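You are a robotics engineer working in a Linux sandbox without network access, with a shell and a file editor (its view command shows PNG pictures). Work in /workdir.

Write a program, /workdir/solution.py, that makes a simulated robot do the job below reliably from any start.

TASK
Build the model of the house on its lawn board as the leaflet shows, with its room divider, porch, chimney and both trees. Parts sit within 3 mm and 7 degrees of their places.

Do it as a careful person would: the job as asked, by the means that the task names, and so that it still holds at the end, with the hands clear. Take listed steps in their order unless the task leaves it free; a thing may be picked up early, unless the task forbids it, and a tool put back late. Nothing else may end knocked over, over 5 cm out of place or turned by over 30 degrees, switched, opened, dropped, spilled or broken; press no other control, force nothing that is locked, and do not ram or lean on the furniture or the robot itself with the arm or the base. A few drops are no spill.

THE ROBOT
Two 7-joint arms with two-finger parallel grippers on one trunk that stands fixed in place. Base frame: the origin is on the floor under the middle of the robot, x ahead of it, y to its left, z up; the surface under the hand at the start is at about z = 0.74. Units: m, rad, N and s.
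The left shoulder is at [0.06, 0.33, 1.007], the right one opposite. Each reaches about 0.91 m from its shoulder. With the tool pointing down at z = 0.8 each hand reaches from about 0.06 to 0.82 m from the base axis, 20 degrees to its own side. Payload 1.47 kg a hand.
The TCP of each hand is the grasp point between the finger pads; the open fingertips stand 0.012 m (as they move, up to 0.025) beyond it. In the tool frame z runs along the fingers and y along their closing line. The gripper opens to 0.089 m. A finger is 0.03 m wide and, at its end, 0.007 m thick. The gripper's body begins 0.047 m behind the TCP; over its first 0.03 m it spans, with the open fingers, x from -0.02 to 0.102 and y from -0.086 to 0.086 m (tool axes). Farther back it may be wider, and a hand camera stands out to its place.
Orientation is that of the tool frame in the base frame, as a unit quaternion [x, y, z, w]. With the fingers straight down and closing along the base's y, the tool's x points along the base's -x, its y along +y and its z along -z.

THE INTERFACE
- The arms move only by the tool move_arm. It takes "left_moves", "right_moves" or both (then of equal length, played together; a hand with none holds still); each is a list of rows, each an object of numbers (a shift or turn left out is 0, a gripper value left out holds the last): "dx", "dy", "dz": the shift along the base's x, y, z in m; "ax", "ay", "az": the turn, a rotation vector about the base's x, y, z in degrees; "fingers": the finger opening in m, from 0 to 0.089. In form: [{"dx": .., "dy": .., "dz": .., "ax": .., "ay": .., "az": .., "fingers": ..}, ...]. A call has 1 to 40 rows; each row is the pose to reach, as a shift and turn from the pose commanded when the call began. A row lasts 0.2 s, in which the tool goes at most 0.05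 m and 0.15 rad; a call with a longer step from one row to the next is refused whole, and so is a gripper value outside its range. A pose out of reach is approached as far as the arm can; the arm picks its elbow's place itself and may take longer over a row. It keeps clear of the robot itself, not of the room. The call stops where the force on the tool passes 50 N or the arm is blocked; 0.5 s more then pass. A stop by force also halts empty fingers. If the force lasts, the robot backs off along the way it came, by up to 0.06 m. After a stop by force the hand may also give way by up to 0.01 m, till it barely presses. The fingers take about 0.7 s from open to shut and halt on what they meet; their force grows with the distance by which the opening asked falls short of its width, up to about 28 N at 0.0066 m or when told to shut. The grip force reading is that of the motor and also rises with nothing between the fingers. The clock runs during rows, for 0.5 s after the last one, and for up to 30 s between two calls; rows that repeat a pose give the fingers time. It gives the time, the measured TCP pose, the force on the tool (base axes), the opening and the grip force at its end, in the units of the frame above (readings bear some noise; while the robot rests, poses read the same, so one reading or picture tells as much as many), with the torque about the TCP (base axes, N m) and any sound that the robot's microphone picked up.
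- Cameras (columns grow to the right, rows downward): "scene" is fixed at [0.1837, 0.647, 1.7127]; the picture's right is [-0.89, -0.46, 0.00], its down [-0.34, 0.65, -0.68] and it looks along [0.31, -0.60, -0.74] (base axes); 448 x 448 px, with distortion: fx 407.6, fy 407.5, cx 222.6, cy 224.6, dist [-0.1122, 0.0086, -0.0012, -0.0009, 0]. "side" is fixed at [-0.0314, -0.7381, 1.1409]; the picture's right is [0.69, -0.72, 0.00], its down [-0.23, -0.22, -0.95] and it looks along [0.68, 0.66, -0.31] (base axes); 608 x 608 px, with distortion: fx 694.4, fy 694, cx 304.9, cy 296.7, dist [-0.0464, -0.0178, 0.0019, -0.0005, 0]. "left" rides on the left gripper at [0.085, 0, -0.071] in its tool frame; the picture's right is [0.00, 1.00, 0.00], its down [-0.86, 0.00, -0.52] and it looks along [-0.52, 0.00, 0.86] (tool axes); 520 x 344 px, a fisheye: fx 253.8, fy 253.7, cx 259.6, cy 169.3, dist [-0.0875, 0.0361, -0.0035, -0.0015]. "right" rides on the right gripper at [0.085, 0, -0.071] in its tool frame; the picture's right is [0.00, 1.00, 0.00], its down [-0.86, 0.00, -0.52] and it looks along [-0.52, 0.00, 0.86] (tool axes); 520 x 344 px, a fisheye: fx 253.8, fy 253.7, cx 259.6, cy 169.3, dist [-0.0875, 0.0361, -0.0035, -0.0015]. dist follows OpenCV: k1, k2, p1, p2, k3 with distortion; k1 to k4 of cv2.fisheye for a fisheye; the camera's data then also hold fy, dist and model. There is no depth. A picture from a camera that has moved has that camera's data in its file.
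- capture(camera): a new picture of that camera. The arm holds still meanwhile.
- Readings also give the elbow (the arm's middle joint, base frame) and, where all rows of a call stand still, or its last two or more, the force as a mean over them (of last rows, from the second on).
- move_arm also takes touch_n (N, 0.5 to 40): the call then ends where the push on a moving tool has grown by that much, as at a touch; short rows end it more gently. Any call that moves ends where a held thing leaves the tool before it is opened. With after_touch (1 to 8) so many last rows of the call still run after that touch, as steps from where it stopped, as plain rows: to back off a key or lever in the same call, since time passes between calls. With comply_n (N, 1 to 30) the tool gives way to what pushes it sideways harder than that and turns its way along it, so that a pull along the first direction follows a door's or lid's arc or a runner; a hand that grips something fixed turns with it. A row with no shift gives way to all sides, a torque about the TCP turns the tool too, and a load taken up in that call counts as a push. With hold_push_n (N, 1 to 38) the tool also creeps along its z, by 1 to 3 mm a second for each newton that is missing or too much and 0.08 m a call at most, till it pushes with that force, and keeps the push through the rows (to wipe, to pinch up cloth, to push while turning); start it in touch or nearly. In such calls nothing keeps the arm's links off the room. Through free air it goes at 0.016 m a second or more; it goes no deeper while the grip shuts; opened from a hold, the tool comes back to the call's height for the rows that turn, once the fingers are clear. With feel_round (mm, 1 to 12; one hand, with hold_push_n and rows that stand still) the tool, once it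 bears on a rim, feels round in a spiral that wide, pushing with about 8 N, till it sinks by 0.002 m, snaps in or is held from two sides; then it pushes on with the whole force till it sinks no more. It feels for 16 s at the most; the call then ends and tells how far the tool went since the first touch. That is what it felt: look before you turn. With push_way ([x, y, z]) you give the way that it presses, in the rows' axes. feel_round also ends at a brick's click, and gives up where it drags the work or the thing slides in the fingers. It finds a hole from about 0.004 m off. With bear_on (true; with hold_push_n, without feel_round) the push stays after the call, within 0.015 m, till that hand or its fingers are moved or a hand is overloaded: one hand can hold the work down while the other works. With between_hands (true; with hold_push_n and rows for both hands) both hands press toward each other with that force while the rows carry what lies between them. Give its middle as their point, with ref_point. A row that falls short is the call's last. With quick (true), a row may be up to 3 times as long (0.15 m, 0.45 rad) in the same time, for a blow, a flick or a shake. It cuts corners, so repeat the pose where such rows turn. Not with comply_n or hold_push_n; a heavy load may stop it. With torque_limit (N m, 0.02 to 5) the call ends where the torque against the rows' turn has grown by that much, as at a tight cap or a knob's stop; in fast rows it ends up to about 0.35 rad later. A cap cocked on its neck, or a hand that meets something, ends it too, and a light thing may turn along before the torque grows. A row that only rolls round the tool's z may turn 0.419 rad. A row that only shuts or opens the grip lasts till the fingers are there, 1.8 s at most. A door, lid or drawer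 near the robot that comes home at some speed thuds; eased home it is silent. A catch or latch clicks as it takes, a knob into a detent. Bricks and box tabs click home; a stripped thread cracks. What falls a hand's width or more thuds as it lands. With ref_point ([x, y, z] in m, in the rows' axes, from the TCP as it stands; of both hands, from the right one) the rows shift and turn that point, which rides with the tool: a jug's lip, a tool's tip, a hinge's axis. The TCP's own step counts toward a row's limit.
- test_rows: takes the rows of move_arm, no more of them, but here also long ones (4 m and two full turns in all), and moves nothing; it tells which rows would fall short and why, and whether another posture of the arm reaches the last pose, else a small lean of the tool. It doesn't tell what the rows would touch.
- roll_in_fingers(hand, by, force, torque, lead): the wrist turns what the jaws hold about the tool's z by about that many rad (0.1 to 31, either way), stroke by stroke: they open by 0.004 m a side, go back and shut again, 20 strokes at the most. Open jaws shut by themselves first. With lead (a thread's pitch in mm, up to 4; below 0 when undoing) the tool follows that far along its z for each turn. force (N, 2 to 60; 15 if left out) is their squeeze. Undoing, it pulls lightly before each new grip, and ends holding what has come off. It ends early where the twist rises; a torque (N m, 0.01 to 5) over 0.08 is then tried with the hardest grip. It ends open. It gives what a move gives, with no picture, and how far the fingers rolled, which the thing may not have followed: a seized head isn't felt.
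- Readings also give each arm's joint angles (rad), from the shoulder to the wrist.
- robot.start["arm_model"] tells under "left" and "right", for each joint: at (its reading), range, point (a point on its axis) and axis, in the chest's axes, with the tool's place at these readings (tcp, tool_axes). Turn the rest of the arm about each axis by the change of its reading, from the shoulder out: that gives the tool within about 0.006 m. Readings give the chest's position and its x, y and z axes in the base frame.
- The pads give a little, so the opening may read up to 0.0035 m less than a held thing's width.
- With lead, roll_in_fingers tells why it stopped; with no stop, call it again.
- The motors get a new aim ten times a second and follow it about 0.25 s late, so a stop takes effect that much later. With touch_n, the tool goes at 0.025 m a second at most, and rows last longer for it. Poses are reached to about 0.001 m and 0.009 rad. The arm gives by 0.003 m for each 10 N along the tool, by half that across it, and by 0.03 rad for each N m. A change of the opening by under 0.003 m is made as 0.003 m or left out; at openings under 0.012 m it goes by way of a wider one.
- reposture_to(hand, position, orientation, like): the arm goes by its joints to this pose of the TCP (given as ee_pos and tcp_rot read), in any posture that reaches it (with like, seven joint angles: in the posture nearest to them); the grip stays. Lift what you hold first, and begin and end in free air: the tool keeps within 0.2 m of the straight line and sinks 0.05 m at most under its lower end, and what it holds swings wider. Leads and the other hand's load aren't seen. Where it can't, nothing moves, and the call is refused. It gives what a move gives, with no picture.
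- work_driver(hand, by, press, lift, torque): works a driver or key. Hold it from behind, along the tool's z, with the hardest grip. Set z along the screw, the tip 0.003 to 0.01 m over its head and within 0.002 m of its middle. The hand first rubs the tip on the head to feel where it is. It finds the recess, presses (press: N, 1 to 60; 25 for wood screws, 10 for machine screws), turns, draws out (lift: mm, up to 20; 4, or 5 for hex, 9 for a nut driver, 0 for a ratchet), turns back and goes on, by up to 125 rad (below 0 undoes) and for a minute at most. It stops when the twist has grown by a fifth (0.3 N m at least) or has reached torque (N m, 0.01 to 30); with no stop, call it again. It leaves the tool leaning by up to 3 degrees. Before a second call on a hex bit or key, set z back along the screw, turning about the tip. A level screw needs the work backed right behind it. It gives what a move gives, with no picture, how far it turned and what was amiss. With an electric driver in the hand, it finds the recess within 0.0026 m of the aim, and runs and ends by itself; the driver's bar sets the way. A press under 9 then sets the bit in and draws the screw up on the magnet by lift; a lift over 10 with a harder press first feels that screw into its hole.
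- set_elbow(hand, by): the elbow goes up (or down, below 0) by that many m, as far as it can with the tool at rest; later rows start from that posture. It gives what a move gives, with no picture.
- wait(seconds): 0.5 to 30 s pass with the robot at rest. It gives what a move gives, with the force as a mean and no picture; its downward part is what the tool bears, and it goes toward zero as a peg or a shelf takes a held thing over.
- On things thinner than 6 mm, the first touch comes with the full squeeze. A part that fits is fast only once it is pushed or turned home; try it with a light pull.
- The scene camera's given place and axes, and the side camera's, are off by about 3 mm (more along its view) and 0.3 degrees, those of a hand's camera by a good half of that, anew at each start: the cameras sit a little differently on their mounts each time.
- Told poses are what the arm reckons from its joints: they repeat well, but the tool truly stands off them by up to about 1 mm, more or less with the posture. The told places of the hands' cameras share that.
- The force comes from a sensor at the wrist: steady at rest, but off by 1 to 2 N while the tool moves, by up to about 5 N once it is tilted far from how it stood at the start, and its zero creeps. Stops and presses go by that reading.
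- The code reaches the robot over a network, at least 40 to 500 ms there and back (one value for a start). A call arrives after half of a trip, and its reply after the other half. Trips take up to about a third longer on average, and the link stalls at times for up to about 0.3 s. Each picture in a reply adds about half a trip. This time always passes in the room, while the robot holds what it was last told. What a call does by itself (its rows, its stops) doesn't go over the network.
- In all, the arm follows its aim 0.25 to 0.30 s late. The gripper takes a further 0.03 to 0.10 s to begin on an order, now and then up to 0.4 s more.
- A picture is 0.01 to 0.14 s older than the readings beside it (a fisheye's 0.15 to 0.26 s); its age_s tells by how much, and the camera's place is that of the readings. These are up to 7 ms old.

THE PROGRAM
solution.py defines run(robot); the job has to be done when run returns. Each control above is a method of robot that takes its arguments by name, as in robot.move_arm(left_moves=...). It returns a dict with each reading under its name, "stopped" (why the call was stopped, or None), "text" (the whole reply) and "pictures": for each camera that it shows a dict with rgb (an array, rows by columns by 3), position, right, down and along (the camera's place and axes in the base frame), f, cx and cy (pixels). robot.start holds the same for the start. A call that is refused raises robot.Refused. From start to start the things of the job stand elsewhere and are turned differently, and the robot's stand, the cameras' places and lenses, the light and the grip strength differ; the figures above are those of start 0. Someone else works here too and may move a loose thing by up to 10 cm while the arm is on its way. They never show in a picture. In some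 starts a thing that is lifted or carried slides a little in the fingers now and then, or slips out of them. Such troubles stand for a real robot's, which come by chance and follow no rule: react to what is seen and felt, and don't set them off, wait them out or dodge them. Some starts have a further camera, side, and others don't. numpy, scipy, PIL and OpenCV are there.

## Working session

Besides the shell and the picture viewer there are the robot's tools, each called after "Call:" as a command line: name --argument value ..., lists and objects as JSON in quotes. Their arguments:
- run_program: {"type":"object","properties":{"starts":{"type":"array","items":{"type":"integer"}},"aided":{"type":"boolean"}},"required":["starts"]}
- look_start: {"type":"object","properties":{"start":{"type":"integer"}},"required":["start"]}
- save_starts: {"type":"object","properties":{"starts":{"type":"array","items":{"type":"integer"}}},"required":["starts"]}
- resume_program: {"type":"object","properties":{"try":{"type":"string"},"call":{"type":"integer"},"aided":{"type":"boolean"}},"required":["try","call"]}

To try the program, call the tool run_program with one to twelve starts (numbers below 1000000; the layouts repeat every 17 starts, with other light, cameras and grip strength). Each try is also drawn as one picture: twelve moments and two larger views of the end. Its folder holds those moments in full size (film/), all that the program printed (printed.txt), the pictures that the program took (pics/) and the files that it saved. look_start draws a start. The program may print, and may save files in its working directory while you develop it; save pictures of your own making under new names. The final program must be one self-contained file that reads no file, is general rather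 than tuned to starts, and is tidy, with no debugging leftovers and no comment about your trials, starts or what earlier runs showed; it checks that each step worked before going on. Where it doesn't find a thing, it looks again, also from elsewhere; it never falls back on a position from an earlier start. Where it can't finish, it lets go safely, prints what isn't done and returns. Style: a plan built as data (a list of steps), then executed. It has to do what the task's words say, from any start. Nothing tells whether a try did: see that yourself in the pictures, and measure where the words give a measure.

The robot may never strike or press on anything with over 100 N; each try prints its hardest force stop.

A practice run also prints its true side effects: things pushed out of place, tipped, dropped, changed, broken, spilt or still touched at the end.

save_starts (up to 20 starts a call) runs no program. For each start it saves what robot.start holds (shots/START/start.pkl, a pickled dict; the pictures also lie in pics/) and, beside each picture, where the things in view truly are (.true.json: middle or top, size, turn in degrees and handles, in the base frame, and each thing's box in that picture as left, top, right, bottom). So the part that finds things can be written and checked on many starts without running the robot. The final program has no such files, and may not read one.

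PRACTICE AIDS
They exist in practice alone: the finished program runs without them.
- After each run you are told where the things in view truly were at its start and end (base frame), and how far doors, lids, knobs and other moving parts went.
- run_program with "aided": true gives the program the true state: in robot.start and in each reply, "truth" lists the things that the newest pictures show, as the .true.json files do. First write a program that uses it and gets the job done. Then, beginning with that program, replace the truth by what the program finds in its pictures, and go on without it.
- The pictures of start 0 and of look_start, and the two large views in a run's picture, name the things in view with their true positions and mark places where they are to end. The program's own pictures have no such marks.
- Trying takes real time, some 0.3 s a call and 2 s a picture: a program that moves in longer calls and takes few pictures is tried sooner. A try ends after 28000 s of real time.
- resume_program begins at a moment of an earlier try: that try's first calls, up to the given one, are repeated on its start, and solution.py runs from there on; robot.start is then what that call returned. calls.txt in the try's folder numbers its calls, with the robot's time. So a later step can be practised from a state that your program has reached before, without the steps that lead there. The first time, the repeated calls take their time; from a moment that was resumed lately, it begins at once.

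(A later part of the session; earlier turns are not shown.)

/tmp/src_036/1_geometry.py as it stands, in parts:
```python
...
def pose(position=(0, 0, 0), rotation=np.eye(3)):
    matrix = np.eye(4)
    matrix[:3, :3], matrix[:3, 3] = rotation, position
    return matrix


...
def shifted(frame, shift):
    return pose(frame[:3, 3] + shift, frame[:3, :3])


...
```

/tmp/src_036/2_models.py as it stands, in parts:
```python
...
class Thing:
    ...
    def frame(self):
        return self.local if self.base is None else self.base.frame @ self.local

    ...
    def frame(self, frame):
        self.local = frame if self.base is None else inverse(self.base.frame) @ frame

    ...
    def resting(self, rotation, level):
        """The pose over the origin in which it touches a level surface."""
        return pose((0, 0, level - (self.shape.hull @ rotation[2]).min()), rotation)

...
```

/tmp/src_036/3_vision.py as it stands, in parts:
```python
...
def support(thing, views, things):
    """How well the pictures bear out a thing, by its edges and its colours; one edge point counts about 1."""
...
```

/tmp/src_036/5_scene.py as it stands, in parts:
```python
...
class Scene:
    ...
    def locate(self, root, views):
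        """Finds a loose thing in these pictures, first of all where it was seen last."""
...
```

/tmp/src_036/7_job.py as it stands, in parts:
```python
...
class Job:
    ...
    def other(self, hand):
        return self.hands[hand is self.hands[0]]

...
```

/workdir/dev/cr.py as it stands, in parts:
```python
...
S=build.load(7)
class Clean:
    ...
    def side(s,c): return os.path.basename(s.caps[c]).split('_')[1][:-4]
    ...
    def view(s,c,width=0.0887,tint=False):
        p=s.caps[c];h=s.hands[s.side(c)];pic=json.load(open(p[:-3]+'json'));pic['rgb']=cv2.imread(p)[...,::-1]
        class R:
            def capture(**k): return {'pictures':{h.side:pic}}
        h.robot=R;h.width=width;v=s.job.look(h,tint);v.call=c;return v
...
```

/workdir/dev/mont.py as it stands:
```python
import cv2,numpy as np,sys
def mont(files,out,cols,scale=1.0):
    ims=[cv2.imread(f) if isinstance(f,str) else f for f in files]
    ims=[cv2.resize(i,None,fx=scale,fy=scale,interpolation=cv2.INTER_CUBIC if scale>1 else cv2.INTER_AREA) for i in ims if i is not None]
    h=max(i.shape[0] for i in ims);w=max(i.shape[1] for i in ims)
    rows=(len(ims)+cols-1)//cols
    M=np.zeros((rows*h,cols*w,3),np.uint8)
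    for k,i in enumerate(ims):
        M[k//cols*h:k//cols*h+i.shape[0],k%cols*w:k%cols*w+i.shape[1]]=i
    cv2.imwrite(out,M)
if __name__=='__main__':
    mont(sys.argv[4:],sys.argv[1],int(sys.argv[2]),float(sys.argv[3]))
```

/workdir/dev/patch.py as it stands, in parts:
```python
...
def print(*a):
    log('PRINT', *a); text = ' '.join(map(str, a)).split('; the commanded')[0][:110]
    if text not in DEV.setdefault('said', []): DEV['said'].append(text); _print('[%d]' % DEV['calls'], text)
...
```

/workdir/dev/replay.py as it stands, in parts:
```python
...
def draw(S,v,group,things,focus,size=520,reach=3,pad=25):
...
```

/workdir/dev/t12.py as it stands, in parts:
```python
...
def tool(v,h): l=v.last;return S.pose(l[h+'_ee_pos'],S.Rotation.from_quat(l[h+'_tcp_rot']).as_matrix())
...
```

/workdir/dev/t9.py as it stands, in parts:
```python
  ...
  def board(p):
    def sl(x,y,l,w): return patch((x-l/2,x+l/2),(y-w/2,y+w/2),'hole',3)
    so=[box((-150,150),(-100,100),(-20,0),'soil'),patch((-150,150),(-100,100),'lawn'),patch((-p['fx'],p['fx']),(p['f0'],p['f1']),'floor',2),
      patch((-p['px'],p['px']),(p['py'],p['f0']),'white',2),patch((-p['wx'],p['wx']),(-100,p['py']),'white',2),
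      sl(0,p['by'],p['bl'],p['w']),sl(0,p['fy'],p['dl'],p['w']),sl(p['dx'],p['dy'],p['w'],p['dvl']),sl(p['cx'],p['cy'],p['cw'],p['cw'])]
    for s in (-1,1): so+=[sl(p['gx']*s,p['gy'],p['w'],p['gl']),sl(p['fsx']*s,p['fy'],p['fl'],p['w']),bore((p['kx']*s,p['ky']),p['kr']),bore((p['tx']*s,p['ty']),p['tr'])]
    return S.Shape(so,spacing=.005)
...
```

Call:
run_program --starts '[174,175,176,177,178,179,180,181,182,185,188,190]' --aided false

```text
start 174: the program ran to its end; ended at 1263 s after 742 calls; force stops 0; side effects: none; picture: runs/036_start174/film.png
truly, at the start (base frame, m): room divider middle [0.688, 0.281, 0.784], turned -86.0 degrees; doorway wall middle [0.732, 0.284, 0.788], turned -86.0 degrees; window wall middle [0.776, 0.287, 0.788], turned -86.0 degrees; gable wall middle [0.82, 0.29, 0.806], turned -86.0 degrees; gable wall middle [0.864, 0.293, 0.806], turned -86.0 degrees; model door middle [0.532, -0.214, 0.777], turned -90.0 degrees; porch column middle [0.532, -0.27, 0.782], turned -90.0 degrees; porch column middle [0.532, -0.326, 0.782], turned -90.0 degrees; model fir middle [0.556, 0.039, 0.755], turned 8.0 degrees; model maple middle [0.468, -0.327, 0.772], turned 37.0 degrees; model chimney middle [0.588, -0.326, 0.818], turned -90.0 degrees; porch canopy middle [0.517, 0.139, 0.745], turned 68.0 degrees; model roof middle [0.73, -0.299, 0.771], turned -93.0 degrees; small parts holder middle [0.56, -0.27, 0.749], turned -90.0 degrees; lawn board middle [0.68, 0.0, 0.75], turned -90.0 degrees
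truly, at the end (base frame, m): room divider middle [0.701, 0.034, 0.786], turned 180.0 degrees; doorway wall middle [0.65, 0.0, 0.79], turned -90.0 degrees; window wall middle [0.752, -0.001, 0.79], turned -90.0 degrees; gable wall middle [0.7, -0.081, 0.808], turned 180.0 degrees; gable wall middle [0.701, 0.08, 0.808], turned 0.0 degrees; model door middle [0.65, 0.0, 0.779], turned -90.0 degrees; porch column middle [0.622, 0.028, 0.784], turned -101.0 degrees; porch column middle [0.622, -0.029, 0.784], turned -47.0 degrees; model fir middle [0.621, 0.122, 0.795], turned 0.0 degrees; model maple middle [0.62, -0.123, 0.784], turned 67.0 degrees; model chimney middle [0.728, -0.051, 0.82], turned 180.0 degrees; porch canopy middle [0.622, 0.0, 0.813], turned 90.0 degrees; model roof middle [0.701, 0.0, 0.847], turned -90.0 degrees; small parts holder middle [0.559, -0.27, 0.749], turned -90.0 degrees
chimney: stopped in row 10 (right hand): the held thing left the tool
chimney: stopped in row 18 (right hand): the held thing left the tool
The house is built.

start 175: the program ran to its end; ended at 1296 s after 699 calls; force stops 0; side effects: none; picture: runs/036_start175/film.png
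truly, at the start (base frame, m): room divider middle [0.694, 0.403, 0.784], turned -124.0 degrees; doorway wall middle [0.731, 0.378, 0.788], turned -124.0 degrees; window wall middle [0.767, 0.354, 0.788], turned -124.0 degrees; gable wall middle [0.804, 0.329, 0.806], turned -124.0 degrees; gable wall middle [0.84, 0.304, 0.806], turned -124.0 degrees; model door middle [0.524, -0.155, 0.777], turned -91.0 degrees; porch column middle [0.522, -0.211, 0.782], turned -91.0 degrees; porch column middle [0.521, -0.267, 0.782], turned -91.0 degrees; model fir middle [0.553, -0.375, 0.755], turned -23.0 degrees; model maple middle [0.53, 0.061, 0.772], turned 138.0 degrees; model chimney middle [0.577, -0.268, 0.818], turned -91.0 degrees; porch canopy middle [0.522, -0.064, 0.745], turned 111.0 degrees; model roof middle [0.728, -0.295, 0.771], turned -116.0 degrees; small parts holder middle [0.55, -0.211, 0.749], turned -91.0 degrees
truly, at the end (base frame, m): room divider middle [0.689, 0.085, 0.786], turned 180.0 degrees; doorway wall middle [0.638, 0.05, 0.79], turned -90.0 degrees; window wall middle [0.74, 0.05, 0.79], turned 90.0 degrees; gable wall middle [0.688, -0.031, 0.808], turned 180.0 degrees; gable wall middle [0.69, 0.131, 0.808], turned 179.0 degrees; model door middle [0.639, 0.05, 0.779], turned -90.0 degrees; porch column middle [0.611, 0.079, 0.784], turned -90.0 degrees; porch column middle [0.61, 0.023, 0.784], turned -60.0 degrees; model fir middle [0.609, 0.172, 0.795], turned 81.0 degrees; model maple middle [0.609, -0.072, 0.784], turned -58.0 degrees; model chimney middle [0.717, -0.001, 0.82], turned -90.0 degrees; porch canopy middle [0.61, 0.051, 0.813], turned 89.0 degrees; model roof middle [0.689, 0.05, 0.847], turned -90.0 degrees
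canopy: it has moved
fir: it does not go home
The house is built.

start 176: the program ran to its end; ended at 860 s after 537 calls; force stops 0; side effects: none; picture: runs/036_start176/film.png
truly, at the start (base frame, m): room divider middle [0.485, 0.236, 0.784], turned -91.0 degrees; doorway wall middle [0.529, 0.235, 0.788], turned -91.0 degrees; window wall middle [0.573, 0.234, 0.788], turned -91.0 degrees; gable wall middle [0.617, 0.233, 0.806], turned -91.0 degrees; gable wall middle [0.661, 0.232, 0.806], turned -91.0 degrees; model door middle [0.454, -0.278, 0.777], turned -91.0 degrees; porch column middle [0.453, -0.334, 0.782], turned -91.0 degrees; porch column middle [0.451, -0.39, 0.782], turned -91.0 degrees; model fir middle [0.428, -0.043, 0.755], turned -114.0 degrees; model maple middle [0.548, -0.488, 0.772], turned -69.0 degrees; model chimney middle [0.507, -0.392, 0.818], turned -91.0 degrees; porch canopy middle [0.472, 0.035, 0.745], turned 23.0 degrees; model roof middle [0.676, -0.331, 0.771], turned -166.0 degrees; small parts holder middle [0.481, -0.335, 0.749], turned -91.0 degrees; wall holder middle [0.573, 0.234, 0.749], turned -91.0 degrees; lawn board middle [0.63, -0.05, 0.75], turned -90.0 degrees
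truly, at the end (base frame, m): room divider middle [0.655, -0.015, 0.786], turned -180.0 degrees; doorway wall middle [0.604, -0.05, 0.79], turned -90.0 degrees; window wall middle [0.706, -0.05, 0.79], turned -90.0 degrees; gable wall middle [0.655, -0.131, 0.808], turned 180.0 degrees; gable wall middle [0.655, 0.031, 0.808], turned 180.0 degrees; model door middle [0.604, -0.05, 0.779], turned -90.0 degrees; porch column middle [0.576, -0.022, 0.784], turned -90.0 degrees; porch column middle [0.576, -0.078, 0.784], turned -45.0 degrees; model fir middle [0.575, 0.072, 0.795], turned -3.0 degrees; model maple middle [0.575, -0.172, 0.784], turned -40.0 degrees; model chimney middle [0.683, -0.1, 0.82], turned -90.0 degrees; porch canopy middle [0.576, -0.05, 0.813], turned 90.0 degrees; model roof middle [0.655, -0.05, 0.847], turned -90.0 degrees; small parts holder middle [0.481, -0.335, 0.749], turned -91.0 degrees
The house is built.

start 177: the program ran to its end; ended at 1769 s after 1094 calls; force stops 0; side effects: none; picture: runs/036_start177/film.png
truly, at the start (base frame, m): room divider middle [0.582, 0.362, 0.784], turned -104.0 degrees; doorway wall middle [0.624, 0.351, 0.788], turned -104.0 degrees; window wall middle [0.667, 0.34, 0.788], turned -104.0 degrees; gable wall middle [0.709, 0.329, 0.806], turned -104.0 degrees; gable wall middle [0.752, 0.318, 0.806], turned -104.0 degrees; model door middle [0.481, -0.174, 0.777], turned -91.0 degrees; porch column middle [0.48, -0.23, 0.782], turned -91.0 degrees; porch column middle [0.479, -0.286, 0.782], turned -91.0 degrees; model fir middle [0.474, -0.351, 0.758], turned -169.0 degrees; model maple middle [0.781, -0.104, 0.772], turned -101.0 degrees; model chimney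 middle [0.535, -0.287, 0.818], turned -91.0 degrees; porch canopy middle [0.472, 0.071, 0.745], turned 103.0 degrees; model roof middle [0.676, -0.307, 0.771], turned -70.0 degrees; small parts holder middle [0.508, -0.231, 0.749], turned -91.0 degrees; lawn board middle [0.63, 0.05, 0.75], turned -90.0 degrees; wall holder middle [0.667, 0.34, 0.749], turned -104.0 degrees
truly, at the end (base frame, m): room divider middle [0.655, 0.084, 0.786], turned -180.0 degrees; doorway wall middle [0.604, 0.05, 0.79], turned -90.0 degrees; window wall middle [0.706, 0.049, 0.79], turned -90.0 degrees; gable wall middle [0.655, -0.032, 0.808], turned 180.0 degrees; gable wall middle [0.655, 0.13, 0.808], turned 180.0 degrees; model door middle [0.604, 0.049, 0.779], turned -90.0 degrees; porch column middle [0.576, 0.077, 0.784], turned -90.0 degrees; porch column middle [0.576, 0.021, 0.784], turned -60.0 degrees; model fir middle [0.575, 0.171, 0.795], turned 64.0 degrees; model maple middle [0.575, -0.073, 0.784], turned -1.0 degrees; model chimney middle [0.683, -0.001, 0.82], turned -90.0 degrees; porch canopy middle [0.577, 0.049, 0.813], turned -90.0 degrees; model roof middle [0.655, 0.049, 0.847], turned -90.0 degrees; small parts holder middle [0.507, -0.232, 0.749], turned -90.0 degrees
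maple: it does not go home
maple: it did not stay in its place
maple: it did not stay in its place
maple: it did not stay in its place
maple: it did not stay in its place
The house is built.

start 178: the program ran to its end; ended at 906 s after 564 calls; force stops 0; side effects: none; picture: runs/036_start178/film.png
truly, at the start (base frame, m): room divider middle [0.503, 0.373, 0.784], turned -97.0 degrees; doorway wall middle [0.547, 0.368, 0.788], turned -97.0 degrees; window wall middle [0.59, 0.363, 0.788], turned -97.0 degrees; gable wall middle [0.634, 0.358, 0.806], turned -97.0 degrees; gable wall middle [0.678, 0.353, 0.806], turned -97.0 degrees; model door middle [0.422, -0.154, 0.777], turned -87.0 degrees; porch column middle [0.425, -0.21, 0.782], turned -87.0 degrees; porch column middle [0.428, -0.265, 0.782], turned -87.0 degrees; model fir middle [0.384, 0.068, 0.755], turned 165.0 degrees; model maple middle [0.481, -0.207, 0.782], turned -87.0 degrees; model chimney middle [0.484, -0.263, 0.818], turned -87.0 degrees; porch canopy middle [0.428, -0.05, 0.745], turned -98.0 degrees; model roof middle [0.621, -0.23, 0.771], turned -85.0 degrees; small parts holder middle [0.453, -0.208, 0.749], turned -87.0 degrees; lawn board middle [0.58, 0.05, 0.75], turned -90.0 degrees; wall holder middle [0.59, 0.363, 0.749], turned -97.0 degrees
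truly, at the end (base frame, m): room divider middle [0.606, 0.085, 0.786], turned 180.0 degrees; doorway wall middle [0.555, 0.05, 0.79], turned -90.0 degrees; window wall middle [0.657, 0.05, 0.79], turned -90.0 degrees; gable wall middle [0.606, -0.031, 0.808], turned 180.0 degrees; gable wall middle [0.606, 0.131, 0.808], turned 180.0 degrees; model door middle [0.555, 0.05, 0.779], turned -90.0 degrees; porch column middle [0.527, 0.078, 0.784], turned -90.0 degrees; porch column middle [0.527, 0.022, 0.784], turned -60.0 degrees; model fir middle [0.525, 0.172, 0.795], turned 94.0 degrees; model maple middle [0.525, -0.073, 0.784], turned 108.0 degrees; model chimney middle [0.634, 0.0, 0.82], turned -90.0 degrees; porch canopy middle [0.527, 0.05, 0.813], turned -90.0 degrees; model roof middle [0.606, 0.051, 0.847], turned -90.0 degrees; wall holder middle [0.59, 0.363, 0.749], turned -97.0 degrees; small parts holder middle [0.453, -0.208, 0.749], turned -87.0 degrees
maple: it has moved
The house is built.

start 179: the program ran to its end; ended at 1292 s after 701 calls; force stops 0; side effects: none; picture: runs/036_start179/film.png
truly, at the start (base frame, m): room divider middle [0.673, 0.219, 0.784], turned -86.0 degrees; doorway wall middle [0.717, 0.222, 0.788], turned -86.0 degrees; window wall middle [0.761, 0.225, 0.788], turned -86.0 degrees; gable wall middle [0.805, 0.229, 0.806], turned -86.0 degrees; gable wall middle [0.849, 0.232, 0.806], turned -86.0 degrees; model door middle [0.509, -0.249, 0.777], turned -89.0 degrees; porch column middle [0.51, -0.305, 0.782], turned -89.0 degrees; porch column middle [0.511, -0.361, 0.782], turned -89.0 degrees; model fir middle [0.505, -0.153, 0.765], turned -171.0 degrees; model maple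 middle [0.52, -0.451, 0.772], turned 141.0 degrees; model chimney middle [0.567, -0.36, 0.818], turned -89.0 degrees; porch canopy middle [0.514, -0.14, 0.745], turned -110.0 degrees; model roof middle [0.701, -0.357, 0.771], turned 88.0 degrees; small parts holder middle [0.538, -0.304, 0.749], turned -89.0 degrees; lawn board middle [0.68, -0.05, 0.75], turned -90.0 degrees
truly, at the end (base frame, m): room divider middle [0.691, -0.016, 0.786], turned -180.0 degrees; doorway wall middle [0.639, -0.051, 0.79], turned -90.0 degrees; window wall middle [0.742, -0.051, 0.79], turned -90.0 degrees; gable wall middle [0.69, -0.132, 0.808], turned 0.0 degrees; gable wall middle [0.69, 0.031, 0.808], turned 0.0 degrees; model door middle [0.64, -0.05, 0.779], turned -90.0 degrees; porch column middle [0.612, -0.023, 0.784], turned -91.0 degrees; porch column middle [0.611, -0.079, 0.784], turned -45.0 degrees; model fir middle [0.611, 0.071, 0.795], turned 68.0 degrees; model maple middle [0.611, -0.173, 0.784], turned 171.0 degrees; model chimney middle [0.718, -0.101, 0.82], turned -90.0 degrees; porch canopy middle [0.611, -0.051, 0.813], turned -90.0 degrees; model roof middle [0.69, -0.051, 0.847], turned -90.0 degrees; small parts holder middle [0.538, -0.303, 0.749], turned -89.0 degrees
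canopy: the fingers closed on 0.0 mm
The house is built.

start 180: the program ran to its end; ended at 959 s after 581 calls; force stops 0; side effects: none; picture: runs/036_start180/film.png
truly, at the start (base frame, m): room divider middle [0.604, 0.295, 0.784], turned -123.0 degrees; doorway wall middle [0.641, 0.271, 0.788], turned -123.0 degrees; window wall middle [0.678, 0.246, 0.788], turned -123.0 degrees; gable wall middle [0.715, 0.222, 0.806], turned -123.0 degrees; gable wall middle [0.751, 0.198, 0.806], turned -123.0 degrees; model door middle [0.415, -0.276, 0.777], turned -95.0 degrees; porch column middle [0.409, -0.332, 0.782], turned -95.0 degrees; porch column middle [0.404, -0.387, 0.782], turned -95.0 degrees; model fir middle [0.438, 0.017, 0.755], turned 47.0 degrees; model maple middle [0.492, -0.493, 0.772], turned -89.0 degrees; model chimney middle [0.46, -0.393, 0.818], turned -95.0 degrees; porch canopy middle [0.406, -0.072, 0.745], turned -4.0 degrees; model roof middle [0.635, -0.348, 0.771], turned 58.0 degrees; lawn board middle [0.58, -0.05, 0.75], turned -90.0 degrees; small parts holder middle [0.437, -0.334, 0.749], turned -95.0 degrees; wall holder middle [0.678, 0.246, 0.749], turned -123.0 degrees
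truly, at the end (base frame, m): room divider middle [0.606, -0.015, 0.786], turned 180.0 degrees; doorway wall middle [0.554, -0.05, 0.79], turned -90.0 degrees; window wall middle [0.656, -0.05, 0.79], turned 90.0 degrees; gable wall middle [0.605, -0.131, 0.808], turned 180.0 degrees; gable wall middle [0.606, 0.031, 0.808], turned 180.0 degrees; model door middle [0.555, -0.05, 0.779], turned -90.0 degrees; porch column middle [0.527, -0.022, 0.784], turned -90.0 degrees; porch column middle [0.526, -0.078, 0.784], turned -45.0 degrees; model fir middle [0.526, 0.072, 0.795], turned 24.0 degrees; model maple middle [0.526, -0.172, 0.784], turned -44.0 degrees; model chimney middle [0.633, -0.1, 0.82], turned -90.0 degrees; porch canopy middle [0.527, -0.05, 0.813], turned -90.0 degrees; model roof middle [0.606, -0.048, 0.847], turned -90.0 degrees; small parts holder middle [0.437, -0.334, 0.749], turned -95.0 degrees
The house is built.

start 181: the program ran to its end; ended at 855 s after 532 calls; force stops 0; side effects: none; picture: runs/036_start181/film.png
truly, at the start (base frame, m): room divider middle [0.407, 0.376, 0.784], turned -90.0 degrees; doorway wall middle [0.451, 0.377, 0.788], turned -90.0 degrees; window wall middle [0.495, 0.377, 0.788], turned -90.0 degrees; gable wall middle [0.539, 0.377, 0.806], turned -90.0 degrees; gable wall middle [0.583, 0.377, 0.806], turned -90.0 degrees; model door middle [0.385, -0.148, 0.777], turned -95.0 degrees; porch column middle [0.381, -0.204, 0.782], turned -95.0 degrees; porch column middle [0.376, -0.26, 0.782], turned -95.0 degrees; model fir middle [0.368, 0.062, 0.755], turned 90.0 degrees; model maple middle [0.411, -0.361, 0.772], turned 59.0 degrees; model chimney middle [0.432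, -0.264, 0.818], turned -95.0 degrees; porch canopy middle [0.358, -0.031, 0.745], turned -84.0 degrees; model roof middle [0.565, -0.231, 0.771], turned -101.0 degrees; small parts holder middle [0.408, -0.206, 0.749], turned -95.0 degrees; wall holder middle [0.495, 0.377, 0.749], turned -90.0 degrees; lawn board middle [0.53, 0.05, 0.75], turned -90.0 degrees
truly, at the end (base frame, m): room divider middle [0.556, 0.084, 0.786], turned 180.0 degrees; doorway wall middle [0.504, 0.049, 0.79], turned -90.0 degrees; window wall middle [0.606, 0.05, 0.79], turned -90.0 degrees; gable wall middle [0.555, -0.032, 0.808], turned 180.0 degrees; gable wall middle [0.555, 0.131, 0.808], turned -180.0 degrees; model door middle [0.504, 0.05, 0.779], turned -90.0 degrees; porch column middle [0.476, 0.078, 0.784], turned -90.0 degrees; porch column middle [0.477, 0.021, 0.784], turned -56.0 degrees; model fir middle [0.475, 0.171, 0.795], turned 111.0 degrees; model maple middle [0.475, -0.072, 0.784], turned 104.0 degrees; model chimney middle [0.583, -0.001, 0.82], turned -90.0 degrees; porch canopy middle [0.477, 0.049, 0.813], turned -90.0 degrees; model roof middle [0.555, 0.049, 0.847], turned -90.0 degrees; wall holder middle [0.495, 0.377, 0.749], turned -90.0 degrees; small parts holder middle [0.408, -0.206, 0.749], turned -95.0 degrees
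The house is built.

start 182: the program ran to its end; ended at 1496 s after 837 calls; force stops 0; side effects: none; picture: runs/036_start182/film.png
truly, at the start (base frame, m): room divider middle [0.609, 0.206, 0.784], turned -103.0 degrees; doorway wall middle [0.652, 0.196, 0.788], turned -103.0 degrees; window wall middle [0.695, 0.186, 0.788], turned -103.0 degrees; gable wall middle [0.738, 0.176, 0.806], turned -103.0 degrees; gable wall middle [0.781, 0.166, 0.806], turned -103.0 degrees; model door middle [0.465, -0.307, 0.777], turned -96.0 degrees; porch column middle [0.459, -0.363, 0.782], turned -96.0 degrees; porch column middle [0.453, -0.419, 0.782], turned -96.0 degrees; model fir middle [0.44, -0.472, 0.755], turned -142.0 degrees; model maple middle [0.77, -0.275, 0.772], turned 85.0 degrees; model chimney middle [0.509, -0.425, 0.818], turned -96.0 degrees; porch canopy middle [0.479, -0.15, 0.745], turned -88.0 degrees; model roof middle [0.666, -0.421, 0.771], turned -2.0 degrees; small parts holder middle [0.487, -0.366, 0.749], turned -96.0 degrees; lawn board middle [0.63, -0.1, 0.75], turned -90.0 degrees
truly, at the end (base frame, m): room divider middle [0.656, -0.065, 0.786], turned -180.0 degrees; doorway wall middle [0.605, -0.1, 0.79], turned -90.0 degrees; window wall middle [0.707, -0.101, 0.79], turned -90.0 degrees; gable wall middle [0.656, -0.181, 0.808], turned -180.0 degrees; gable wall middle [0.656, -0.019, 0.808], turned 180.0 degrees; model door middle [0.605, -0.1, 0.779], turned -90.0 degrees; porch column middle [0.577, -0.072, 0.784], turned -90.0 degrees; porch column middle [0.577, -0.128, 0.784], turned -121.0 degrees; model fir middle [0.575, 0.022, 0.795], turned 50.0 degrees; model maple middle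 [0.575, -0.223, 0.784], turned 85.0 degrees; model chimney middle [0.684, -0.15, 0.82], turned -90.0 degrees; porch canopy middle [0.577, -0.1, 0.813], turned -90.0 degrees; model roof middle [0.656, -0.101, 0.847], turned -90.0 degrees; small parts holder middle [0.487, -0.366, 0.749], turned -97.0 degrees
column: stopped in row 8 (right hand): the held thing left the tool
column: it has moved
canopy: stopped in row 8 (left hand): the held thing left the tool
canopy: it does not go home
The house is built.

start 185: the program ran to its end; ended at 1336 s after 723 calls; force stops 0; side effects: none; picture: runs/036_start185/film.png
truly, at the start (base frame, m): room divider middle [0.602, 0.258, 0.784], turned -69.0 degrees; doorway wall middle [0.643, 0.274, 0.788], turned -69.0 degrees; window wall middle [0.684, 0.29, 0.788], turned -69.0 degrees; gable wall middle [0.725, 0.305, 0.806], turned -69.0 degrees; gable wall middle [0.767, 0.321, 0.806], turned -69.0 degrees; model door middle [0.599, -0.267, 0.777], turned -95.0 degrees; porch column middle [0.594, -0.323, 0.782], turned -95.0 degrees; porch column middle [0.589, -0.379, 0.782], turned -95.0 degrees; model fir middle [0.57, 0.044, 0.755], turned -15.0 degrees; model maple middle [0.535, -0.077, 0.772], turned -176.0 degrees; model chimney middle [0.644, -0.384, 0.818], turned -95.0 degrees; porch canopy middle [0.569, -0.069, 0.745], turned -78.0 degrees; model roof middle [0.763, -0.301, 0.771], turned -91.0 degrees; small parts holder middle [0.622, -0.325, 0.749], turned -95.0 degrees
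truly, at the end (base frame, m): room divider middle [0.746, 0.031, 0.786], turned -1.0 degrees; doorway wall middle [0.695, -0.003, 0.79], turned -91.0 degrees; window wall middle [0.797, -0.005, 0.79], turned -91.0 degrees; gable wall middle [0.744, -0.085, 0.808], turned -1.0 degrees; gable wall middle [0.747, 0.077, 0.808], turned -1.0 degrees; model door middle [0.695, -0.003, 0.779], turned -91.0 degrees; porch column middle [0.664, 0.026, 0.784], turned -92.0 degrees; porch column middle [0.663, -0.031, 0.784], turned -48.0 degrees; model fir middle [0.668, 0.12, 0.795], turned 55.0 degrees; model maple middle [0.664, -0.125, 0.784], turned -178.0 degrees; model chimney middle [0.773, -0.055, 0.82], turned -91.0 degrees; porch canopy middle [0.658, -0.002, 0.813], turned -91.0 degrees; model roof middle [0.746, -0.004, 0.847], turned -91.0 degrees
pull on the board: it has moved
roof: there was no way to take it from where it lay
roof: there was no way to take it from where it lay
The house is built.

start 188: the program ran to its end; ended at 1201 s after 624 calls; force stops 0; side effects: none; picture: runs/036_start188/film.png
truly, at the start (base frame, m): room divider middle [0.631, 0.398, 0.784], turned -73.0 degrees; doorway wall middle [0.673, 0.411, 0.788], turned -73.0 degrees; window wall middle [0.715, 0.424, 0.788], turned -73.0 degrees; gable wall middle [0.757, 0.437, 0.806], turned -73.0 degrees; gable wall middle [0.799, 0.45, 0.806], turned -73.0 degrees; model door middle [0.529, -0.135, 0.777], turned -98.0 degrees; porch column middle [0.522, -0.191, 0.782], turned -98.0 degrees; porch column middle [0.514, -0.246, 0.782], turned -98.0 degrees; model fir middle [0.508, 0.152, 0.765], turned -34.0 degrees; model maple middle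 [0.614, -0.138, 0.772], turned -164.0 degrees; model chimney middle [0.57, -0.254, 0.818], turned -98.0 degrees; porch canopy middle [0.519, 0.153, 0.745], turned -103.0 degrees; model roof middle [0.751, -0.281, 0.771], turned 0.0 degrees; small parts holder middle [0.55, -0.194, 0.749], turned -98.0 degrees; lawn board middle [0.68, 0.1, 0.75], turned -90.0 degrees
truly, at the end (base frame, m): room divider middle [0.69, 0.135, 0.786], turned 180.0 degrees; doorway wall middle [0.638, 0.101, 0.79], turned -90.0 degrees; window wall middle [0.741, 0.1, 0.79], turned -90.0 degrees; gable wall middle [0.689, 0.019, 0.808], turned 180.0 degrees; gable wall middle [0.69, 0.182, 0.808], turned 0.0 degrees; model door middle [0.639, 0.101, 0.779], turned -90.0 degrees; porch column middle [0.611, 0.128, 0.784], turned -91.0 degrees; porch column middle [0.61, 0.073, 0.784], turned -61.0 degrees; model fir middle [0.61, 0.223, 0.795], turned 52.0 degrees; model maple middle [0.609, -0.021, 0.784], turned -149.0 degrees; model chimney middle [0.717, 0.05, 0.82], turned 0.0 degrees; porch canopy middle [0.611, 0.1, 0.813], turned -91.0 degrees; model roof middle [0.69, 0.1, 0.847], turned -90.0 degrees
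roof: it has moved
The house is built.

start 190: the program ran to its end; ended at 995 s after 617 calls; force stops 0; side effects: none; picture: runs/036_start190/film.png
truly, at the start (base frame, m): room divider middle [0.659, 0.25, 0.784], turned -86.0 degrees; doorway wall middle [0.703, 0.253, 0.788], turned -86.0 degrees; window wall middle [0.747, 0.256, 0.788], turned -86.0 degrees; gable wall middle [0.791, 0.259, 0.806], turned -86.0 degrees; gable wall middle [0.835, 0.261, 0.806], turned -86.0 degrees; model door middle [0.476, -0.264, 0.777], turned -95.0 degrees; porch column middle [0.471, -0.32, 0.782], turned -95.0 degrees; porch column middle [0.466, -0.376, 0.782], turned -95.0 degrees; model fir middle [0.464, 0.025, 0.755], turned 6.0 degrees; model maple middle [0.48, -0.081, 0.782], turned -83.0 degrees; model chimney middle [0.522, -0.381, 0.818], turned -95.0 degrees; porch canopy middle [0.47, -0.107, 0.745], turned -97.0 degrees; model roof middle [0.657, -0.404, 0.771], turned -97.0 degrees; small parts holder middle [0.499, -0.322, 0.749], turned -95.0 degrees; lawn board middle [0.63, -0.05, 0.75], turned -90.0 degrees
truly, at the end (base frame, m): room divider middle [0.655, -0.016, 0.786], turned 180.0 degrees; doorway wall middle [0.604, -0.05, 0.79], turned -90.0 degrees; window wall middle [0.706, -0.051, 0.79], turned -90.0 degrees; gable wall middle [0.655, -0.131, 0.808], turned 0.0 degrees; gable wall middle [0.655, 0.031, 0.808], turned 0.0 degrees; model door middle [0.604, -0.051, 0.779], turned -91.0 degrees; porch column middle [0.576, -0.022, 0.784], turned -90.0 degrees; porch column middle [0.576, -0.078, 0.784], turned -45.0 degrees; model fir middle [0.575, 0.072, 0.795], turned 70.0 degrees; model maple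 middle [0.575, -0.173, 0.784], turned -97.0 degrees; model chimney middle [0.683, -0.1, 0.82], turned -90.0 degrees; porch canopy middle [0.576, -0.05, 0.813], turned -90.0 degrees; model roof middle [0.655, -0.05, 0.847], turned -90.0 degrees; small parts holder middle [0.499, -0.322, 0.749], turned -95.0 degrees
canopy: it has moved
canopy: it has moved
The house is built.
```

```bash
cd /workdir/dev; export OMP_NUM_THREADS=1 OPENBLAS_NUM_THREADS=1; cat > x.py <<'EOF'
import numpy as np
E={174:"701,34,786 650,0,790 752,-1,790 700,-81,808 701,80,808 650,0,779 622,28,784 622,-29,784 621,122,795 620,-123,784 728,-51,820 622,0,813 701,0,847",
175:"689,85,786 638,50,790 740,50,790 688,-31,808 690,131,808 639,50,779 611,79,784 610,23,784 609,172,795 609,-72,784 717,-1,820 610,51,813 689,50,847",
176:"655,-15,786 604,-50,790 706,-50,790 655,-131,808 655,31,808 604,-50,779 576,-22,784 576,-78,784 575,72,795 575,-172,784 683,-100,820 576,-50,813 655,-50,847",
177:"655,84,786 604,50,790 706,49,790 655,-32,808 655,130,808 604,49,779 576,77,784 576,21,784 575,171,795 575,-73,784 683,-1,820 577,49,813 655,49,847",
178:"606,85,786 555,50,790 657,50,790 606,-31,808 606,131,808 555,50,779 527,78,784 527,22,784 525,172,795 525,-73,784 634,0,820 527,50,813 606,51,847",
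179:"691,-16,786 639,-51,790 742,-51,790 690,-132,808 690,31,808 640,-50,779 612,-23,784 611,-79,784 611,71,795 611,-173,784 718,-101,820 611,-51,813 690,-51,847",
180:"606,-15,786 554,-50,790 656,-50,790 605,-131,808 606,31,808 555,-50,779 527,-22,784 526,-78,784 526,72,795 526,-172,784 633,-100,820 527,-50,813 606,-48,847",
181:"556,84,786 504,49,790 606,50,790 555,-32,808 555,131,808 504,50,779 476,78,784 477,21,784 475,171,795 475,-72,784 583,-1,820 477,49,813 555,49,847",
182:"656,-65,786 605,-100,790 707,-101,790 656,-181,808 656,-19,808 605,-100,779 577,-72,784 577,-128,784 575,22,795 575,-223,784 684,-150,820 577,-100,813 656,-101,847",
185:"746,31,786 695,-3,790 797,-5,790 744,-85,808 747,77,808 695,-3,779 664,26,784 663,-31,784 668,120,795 664,-125,784 773,-55,820 658,-2,813 746,-4,847",
188:"690,135,786 638,101,790 741,100,790 689,19,808 690,182,808 639,101,779 611,128,784 610,73,784 610,223,795 609,-21,784 717,50,820 611,100,813 690,100,847",
190:"655,-16,786 604,-50,790 706,-51,790 655,-131,808 655,31,808 604,-51,779 576,-22,784 576,-78,784 575,72,795 575,-173,784 683,-100,820 576,-50,813 655,-50,847"}
N="divider doorway window gable gable door column column fir maple chimney canopy roof".split()
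R=np.array([(25,35,786),(-26,0,790),(76,0,790),(25,-81,808),(25,81,808),(-26,0,779),(-54,28,784),(-54,-28,784),(-55,122,795),(-55,-122,784),(53,-50,820),(-54,0,813),(25,0,847)],float)
for s,t in E.items():
    P=np.array([list(map(float,p.split(','))) for p in t.split()]);k=[0,1,2,3,4,5,8,9,10]
    a=R[k,0]+1j*R[k,1];b=P[k,0]+1j*P[k,1];r=np.sum((b-b.mean())*np.conj(a-a.mean()));r/=abs(r)
    e=np.hypot(np.abs((R[:,0]+1j*R[:,1]-a.mean())*r+b.mean()-P[:,0]-1j*P[:,1]),R[:,2]-P[:,2]);print(s,N[e.argmax()],e.max().round(1),[(N[i],e[i].round(1).item()) for i in np.where(e>2.5)[0]])
EOF
python3 x.py; D=0.5 python3 cl.py 36.185 700 1340 0.62 0.0 0.80 0.10 "" 2
```

```text
174 column 0.9 []
175 column 1.2 []
176 gable 0.0 []
177 canopy 1.0 []
178 maple 1.2 []
179 gable 1.0 []
180 roof 2.1 []
181 column 1.0 []
182 maple 1.1 []
185 canopy 8.8 [('column', 3.4), ('column', 3.3), ('canopy', 8.8)]
188 canopy 1.0 []
190 maple 0.6 []
37
```

View /workdir/view/a.png

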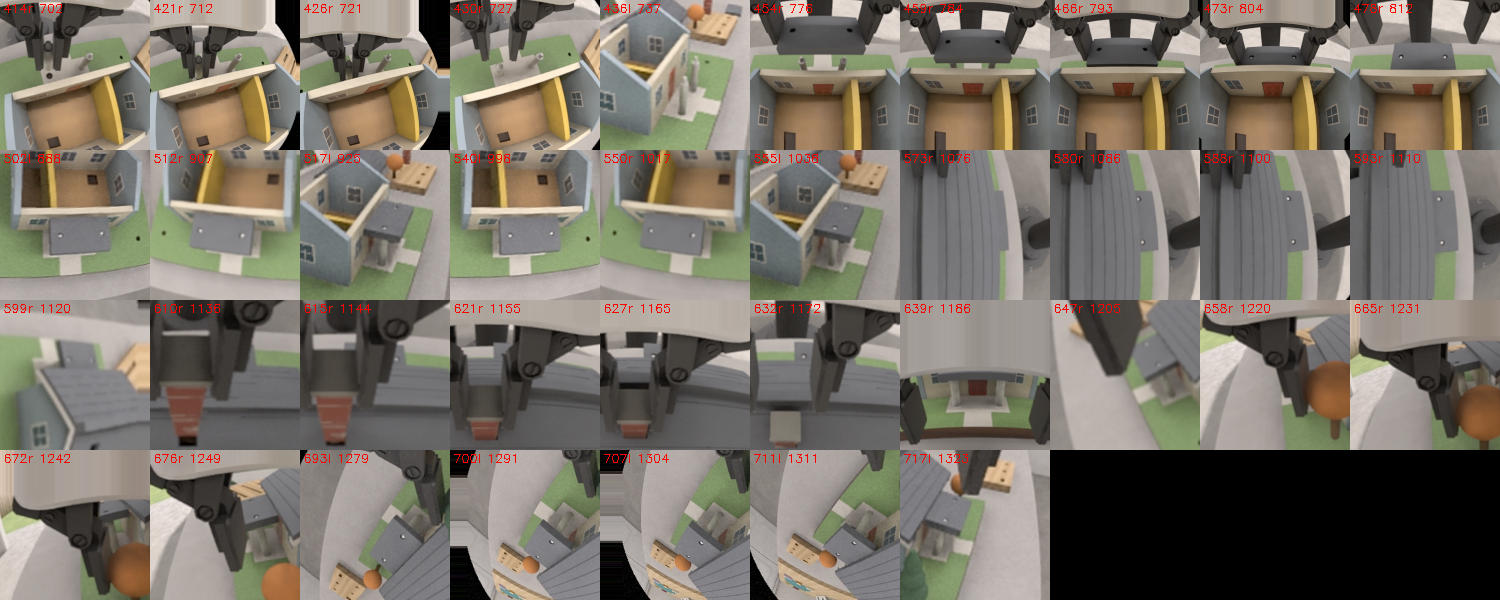

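View /workdir/runs/036_start185/film.png

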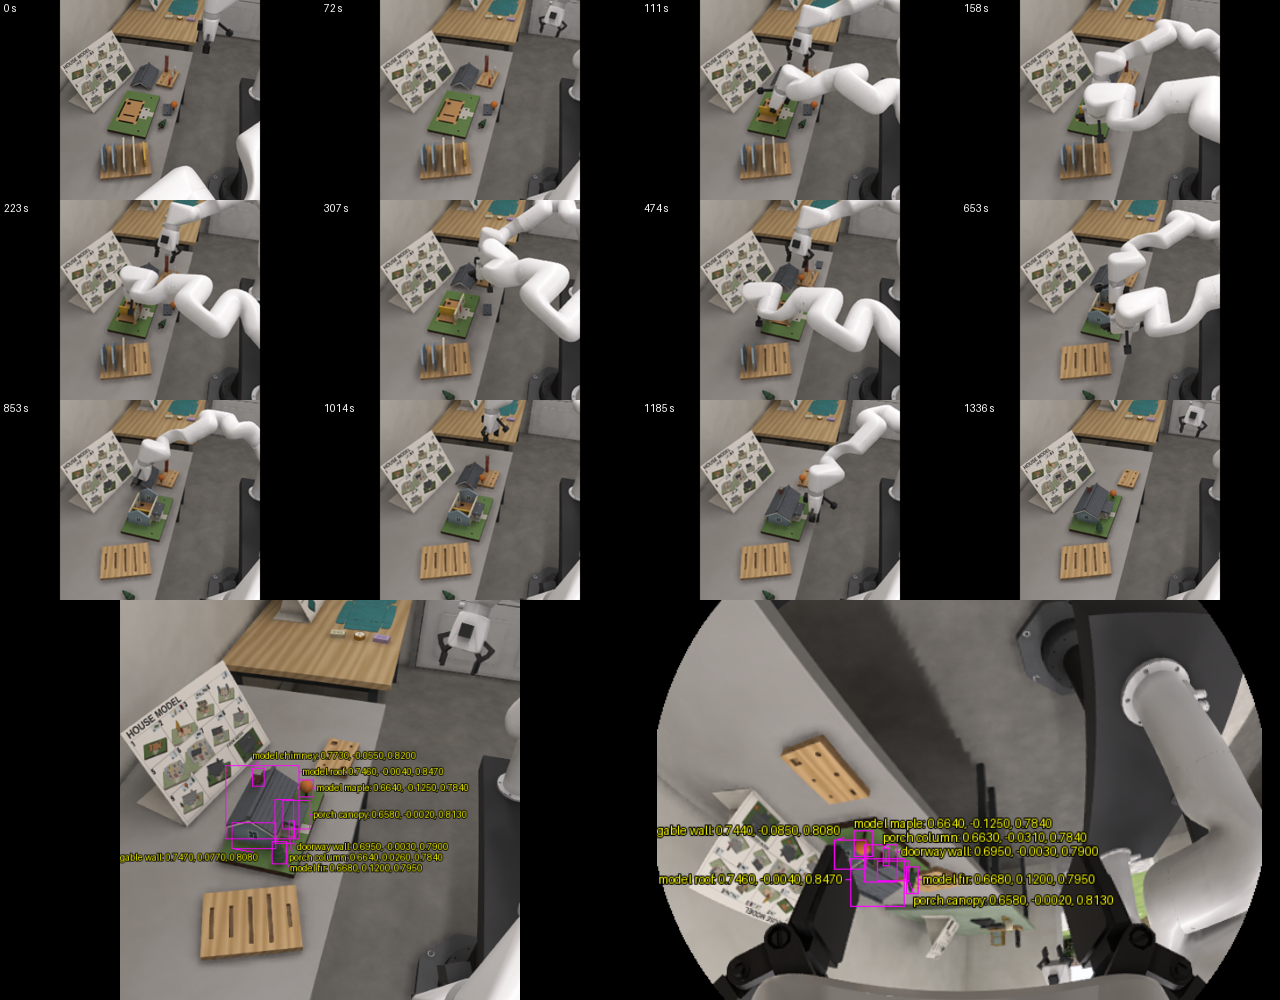

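```bash
cd /workdir/dev; export OMP_NUM_THREADS=1 OPENBLAS_NUM_THREADS=1; awk '$1>=585' ../runs/036_start185/calls.txt | awk '{printf "%s %s %s| ", $1,$2,substr($4,1,4)} END {print ""}' | fold -w 220; cat > x.py <<'EOF'
from cr import *
import sys,time,replay
from mont import mont
np.set_printoptions(precision=1,suppress=True,linewidth=200)
c=Clean('36.185');sc=c.sc;j=c.job
c.seat(9);cp=next(p for p in sc.parts if p.name=='canopy');ims=[];done=9
for p in sc.parts:
    if p.name in('maple','fir','roof'): p.local=None
for k,n in ((478,9),(540,9),(555,9),(559,9),(593,10),(594,10),(599,10),(632,11),(633,11),(639,11),(647,11),(659,11),(677,11),(693,11),(711,11),(717,11),(721,11)):
    if k not in c.caps: print('skip',k);continue
    if n>done:
        _,name,seat=[x for x in S.PLAN if x[0]=='build'][n-1];part=next(p for p in sc.parts if p.name==name);j.seats[part]=seat;done=n
    for p,s in j.seats.items(): p.base,p.local=j.board,s.place
    if k==478: j.board.frame=S.shifted(j.board.frame,-0.1*S.X)
    if k==647: j.board.frame=S.pose((0.721,-0.0035,j.board.frame[2,3]),j.board.frame[:3,:3])
    o=j.other(c.hands[c.side(k)]);o.tool.frame=j.resting(o);v=c.view(k)
    ok=sc.locate(j.board,[v]);f=cp.frame;out=[]
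    for d in range(-2,13,2):
        cp.frame=S.shifted(f,-d*S.MM*j.board.frame[:3,1]);out.append(S.support(cp,[v],sc.known))
    cp.frame=f;print(k,ok,j.board.middle/S.MM,'best',range(-2,13,2)[np.argmax(out)],np.round(out),flush=True)
    ims.append(replay.draw(S,v,[cp],sc.known,cp,250,pad=20));mont(ims,'/workdir/view/a.png',6)
EOF
timeout 100 python3 x.py
```

```text
585 1095.4 move| 586 1098.2 move| 587 1099.9 move| 588 1100.0 capt| 589 1100.2 capt| 590 1106.9 move| 591 1108.6 move| 592 1110.2 move| 593 1110.3 capt| 594 1110.5 capt| 595 1113.8 move| 596 1115.8 repo| 597 1117.9 move|
 598 1120.1 repo| 599 1120.2 capt| 600 1122.0 move| 601 1122.2 capt| 602 1122.6 test| 603 1123.7 move| 604 1126.2 move| 605 1127.4 move| 606 1129.1 move| 607 1132.8 move| 608 1132.9 test| 609 1135.9 move| 610 1136.1 capt
| 611 1136.3 capt| 612 1140.0 move| 613 1141.1 move| 614 1143.5 move| 615 1143.7 capt| 616 1143.9 capt| 617 1147.9 move| 618 1149.0 move| 619 1152.0 move| 620 1154.6 move| 621 1154.7 capt| 622 1154.9 capt| 623 1159.1 mov
e| 624 1160.2 move| 625 1161.2 move| 626 1164.5 move| 627 1164.6 capt| 628 1164.8 capt| 629 1169.6 move| 630 1171.3 move| 631 1172.3 move| 632 1172.4 capt| 633 1172.6 capt| 634 1174.6 move| 635 1176.7 repo| 636 1178.0 mo
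ve| 637 1182.3 repo| 638 1185.4 move| 639 1185.5 capt| 640 1188.6 move| 641 1193.2 move| 642 1195.1 move| 643 1196.0 move| 644 1196.1 capt| 645 1198.5 move| 646 1204.6 repo| 647 1204.7 capt| 648 1207.3 move| 649 1207.5 c
apt| 650 1207.9 test| 651 1209.0 move| 652 1211.4 move| 653 1212.9 move| 654 1214.6 move| 655 1216.6 move| 656 1216.8 test| 657 1220.0 move| 658 1220.1 capt| 659 1220.3 capt| 660 1224.8 move| 661 1225.9 move| 662 1226.9 
move| 663 1228.0 move| 664 1230.5 move| 665 1230.6 capt| 666 1230.8 capt| 667 1235.4 move| 668 1236.5 move| 669 1237.5 move| 670 1238.6 move| 671 1242.1 move| 672 1242.2 capt| 673 1242.4 capt| 674 1247.2 move| 675 1248.9
 move| 676 1249.0 capt| 677 1249.2 capt| 678 1253.7 move| 679 1256.0 repo| 680 1257.1 move| 681 1261.0 repo| 682 1261.1 capt| 683 1264.1 move| 684 1264.2 capt| 685 1264.5 test| 686 1265.6 move| 687 1267.8 move| 688 1269.
3 move| 689 1271.0 move| 690 1275.2 move| 691 1275.4 test| 692 1278.8 move| 693 1278.9 capt| 694 1279.1 capt| 695 1284.7 move| 696 1285.7 move| 697 1286.8 move| 698 1287.8 move| 699 1291.3 move| 700 1291.4 capt| 701 1291
.6 capt| 702 1297.0 move| 703 1298.0 move| 704 1299.1 move| 705 1300.2 move| 706 1303.4 move| 707 1303.6 capt| 708 1303.8 capt| 709 1309.2 move| 710 1310.9 move| 711 1311.0 capt| 712 1311.2 capt| 713 1314.5 move| 714 131
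6.6 repo| 715 1318.5 move| 716 1322.8 repo| 717 1322.9 capt| 718 1324.0 move| 719 1326.8 repo| 720 1329.5 repo| 721 1329.7 capt| 722 1334.3 move| 723 1336.4 repo| 
478 True [656.   -4.1 751.8] best 0 [ 49.  98.  46.  73.  26.  15.  20. -17.]
540 True [657.9  -4.3 750.2] best 2 [ 89. 115. 115.  58.  26.  12.  -1.  -8.]
555 True [654.9  -5.4 750.1] best 0 [82. 97. 93. 71. 47. 26. 19. 16.]
559 True [659.2  -5.2 751.1] best 0 [61. 71. 65. 36. 20. 11.  4. -3.]
593 True [657.9  -4.7 751.2] best 0 [ 49. 110.  42.  17.   8.  -1.  -5.  -9.]
594 True [654.7  -4.8 750.7] best 2 [57. 70. 71. 44. 28. 21. 12. -2.]
599 True [659.4  -3.6 750.1] best 0 [54. 63. 54. 41. 32. 30. 28. 22.]
632 True [656.4  -2.4 750.8] best 0 [  8.  22.  -0.  -6.  -4. -11. -20. -18.]
633 True [655.2  -5.1 750.5] best 0 [71. 86. 76. 61. 48. 42. 35. 17.]
639 True [659.4  -5.  751.3] best 0 [ 11.  29.   9. -10. -17. -23. -26. -30.]
647 True [725.1  -4.7 750.8] best 8 [29. 36. 41. 47. 56. 63. 54. 40.]
659 True [720.4  -5.2 749.7] best 8 [44. 43. 43. 55. 78. 91. 86. 34.]
677 True [720.   -5.8 749.8] best 10 [40. 39. 39. 47. 73. 72. 88. 45.]
693 True [719.4  -3.5 747.8] best 10 [17. 20. 24. 29. 37. 64. 89. 15.]
711 True [719.7  -3.3 748.9] best 10 [26. 27. 32. 38. 51. 64. 66. 34.]
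717 True [719.4  -6.4 749.2] best 10 [46. 48. 52. 54. 64. 77. 83. 65.]
721 True [723.5  -4.8 751.2] best 8 [34. 39. 40. 44. 54. 68. 59. 32.]
```

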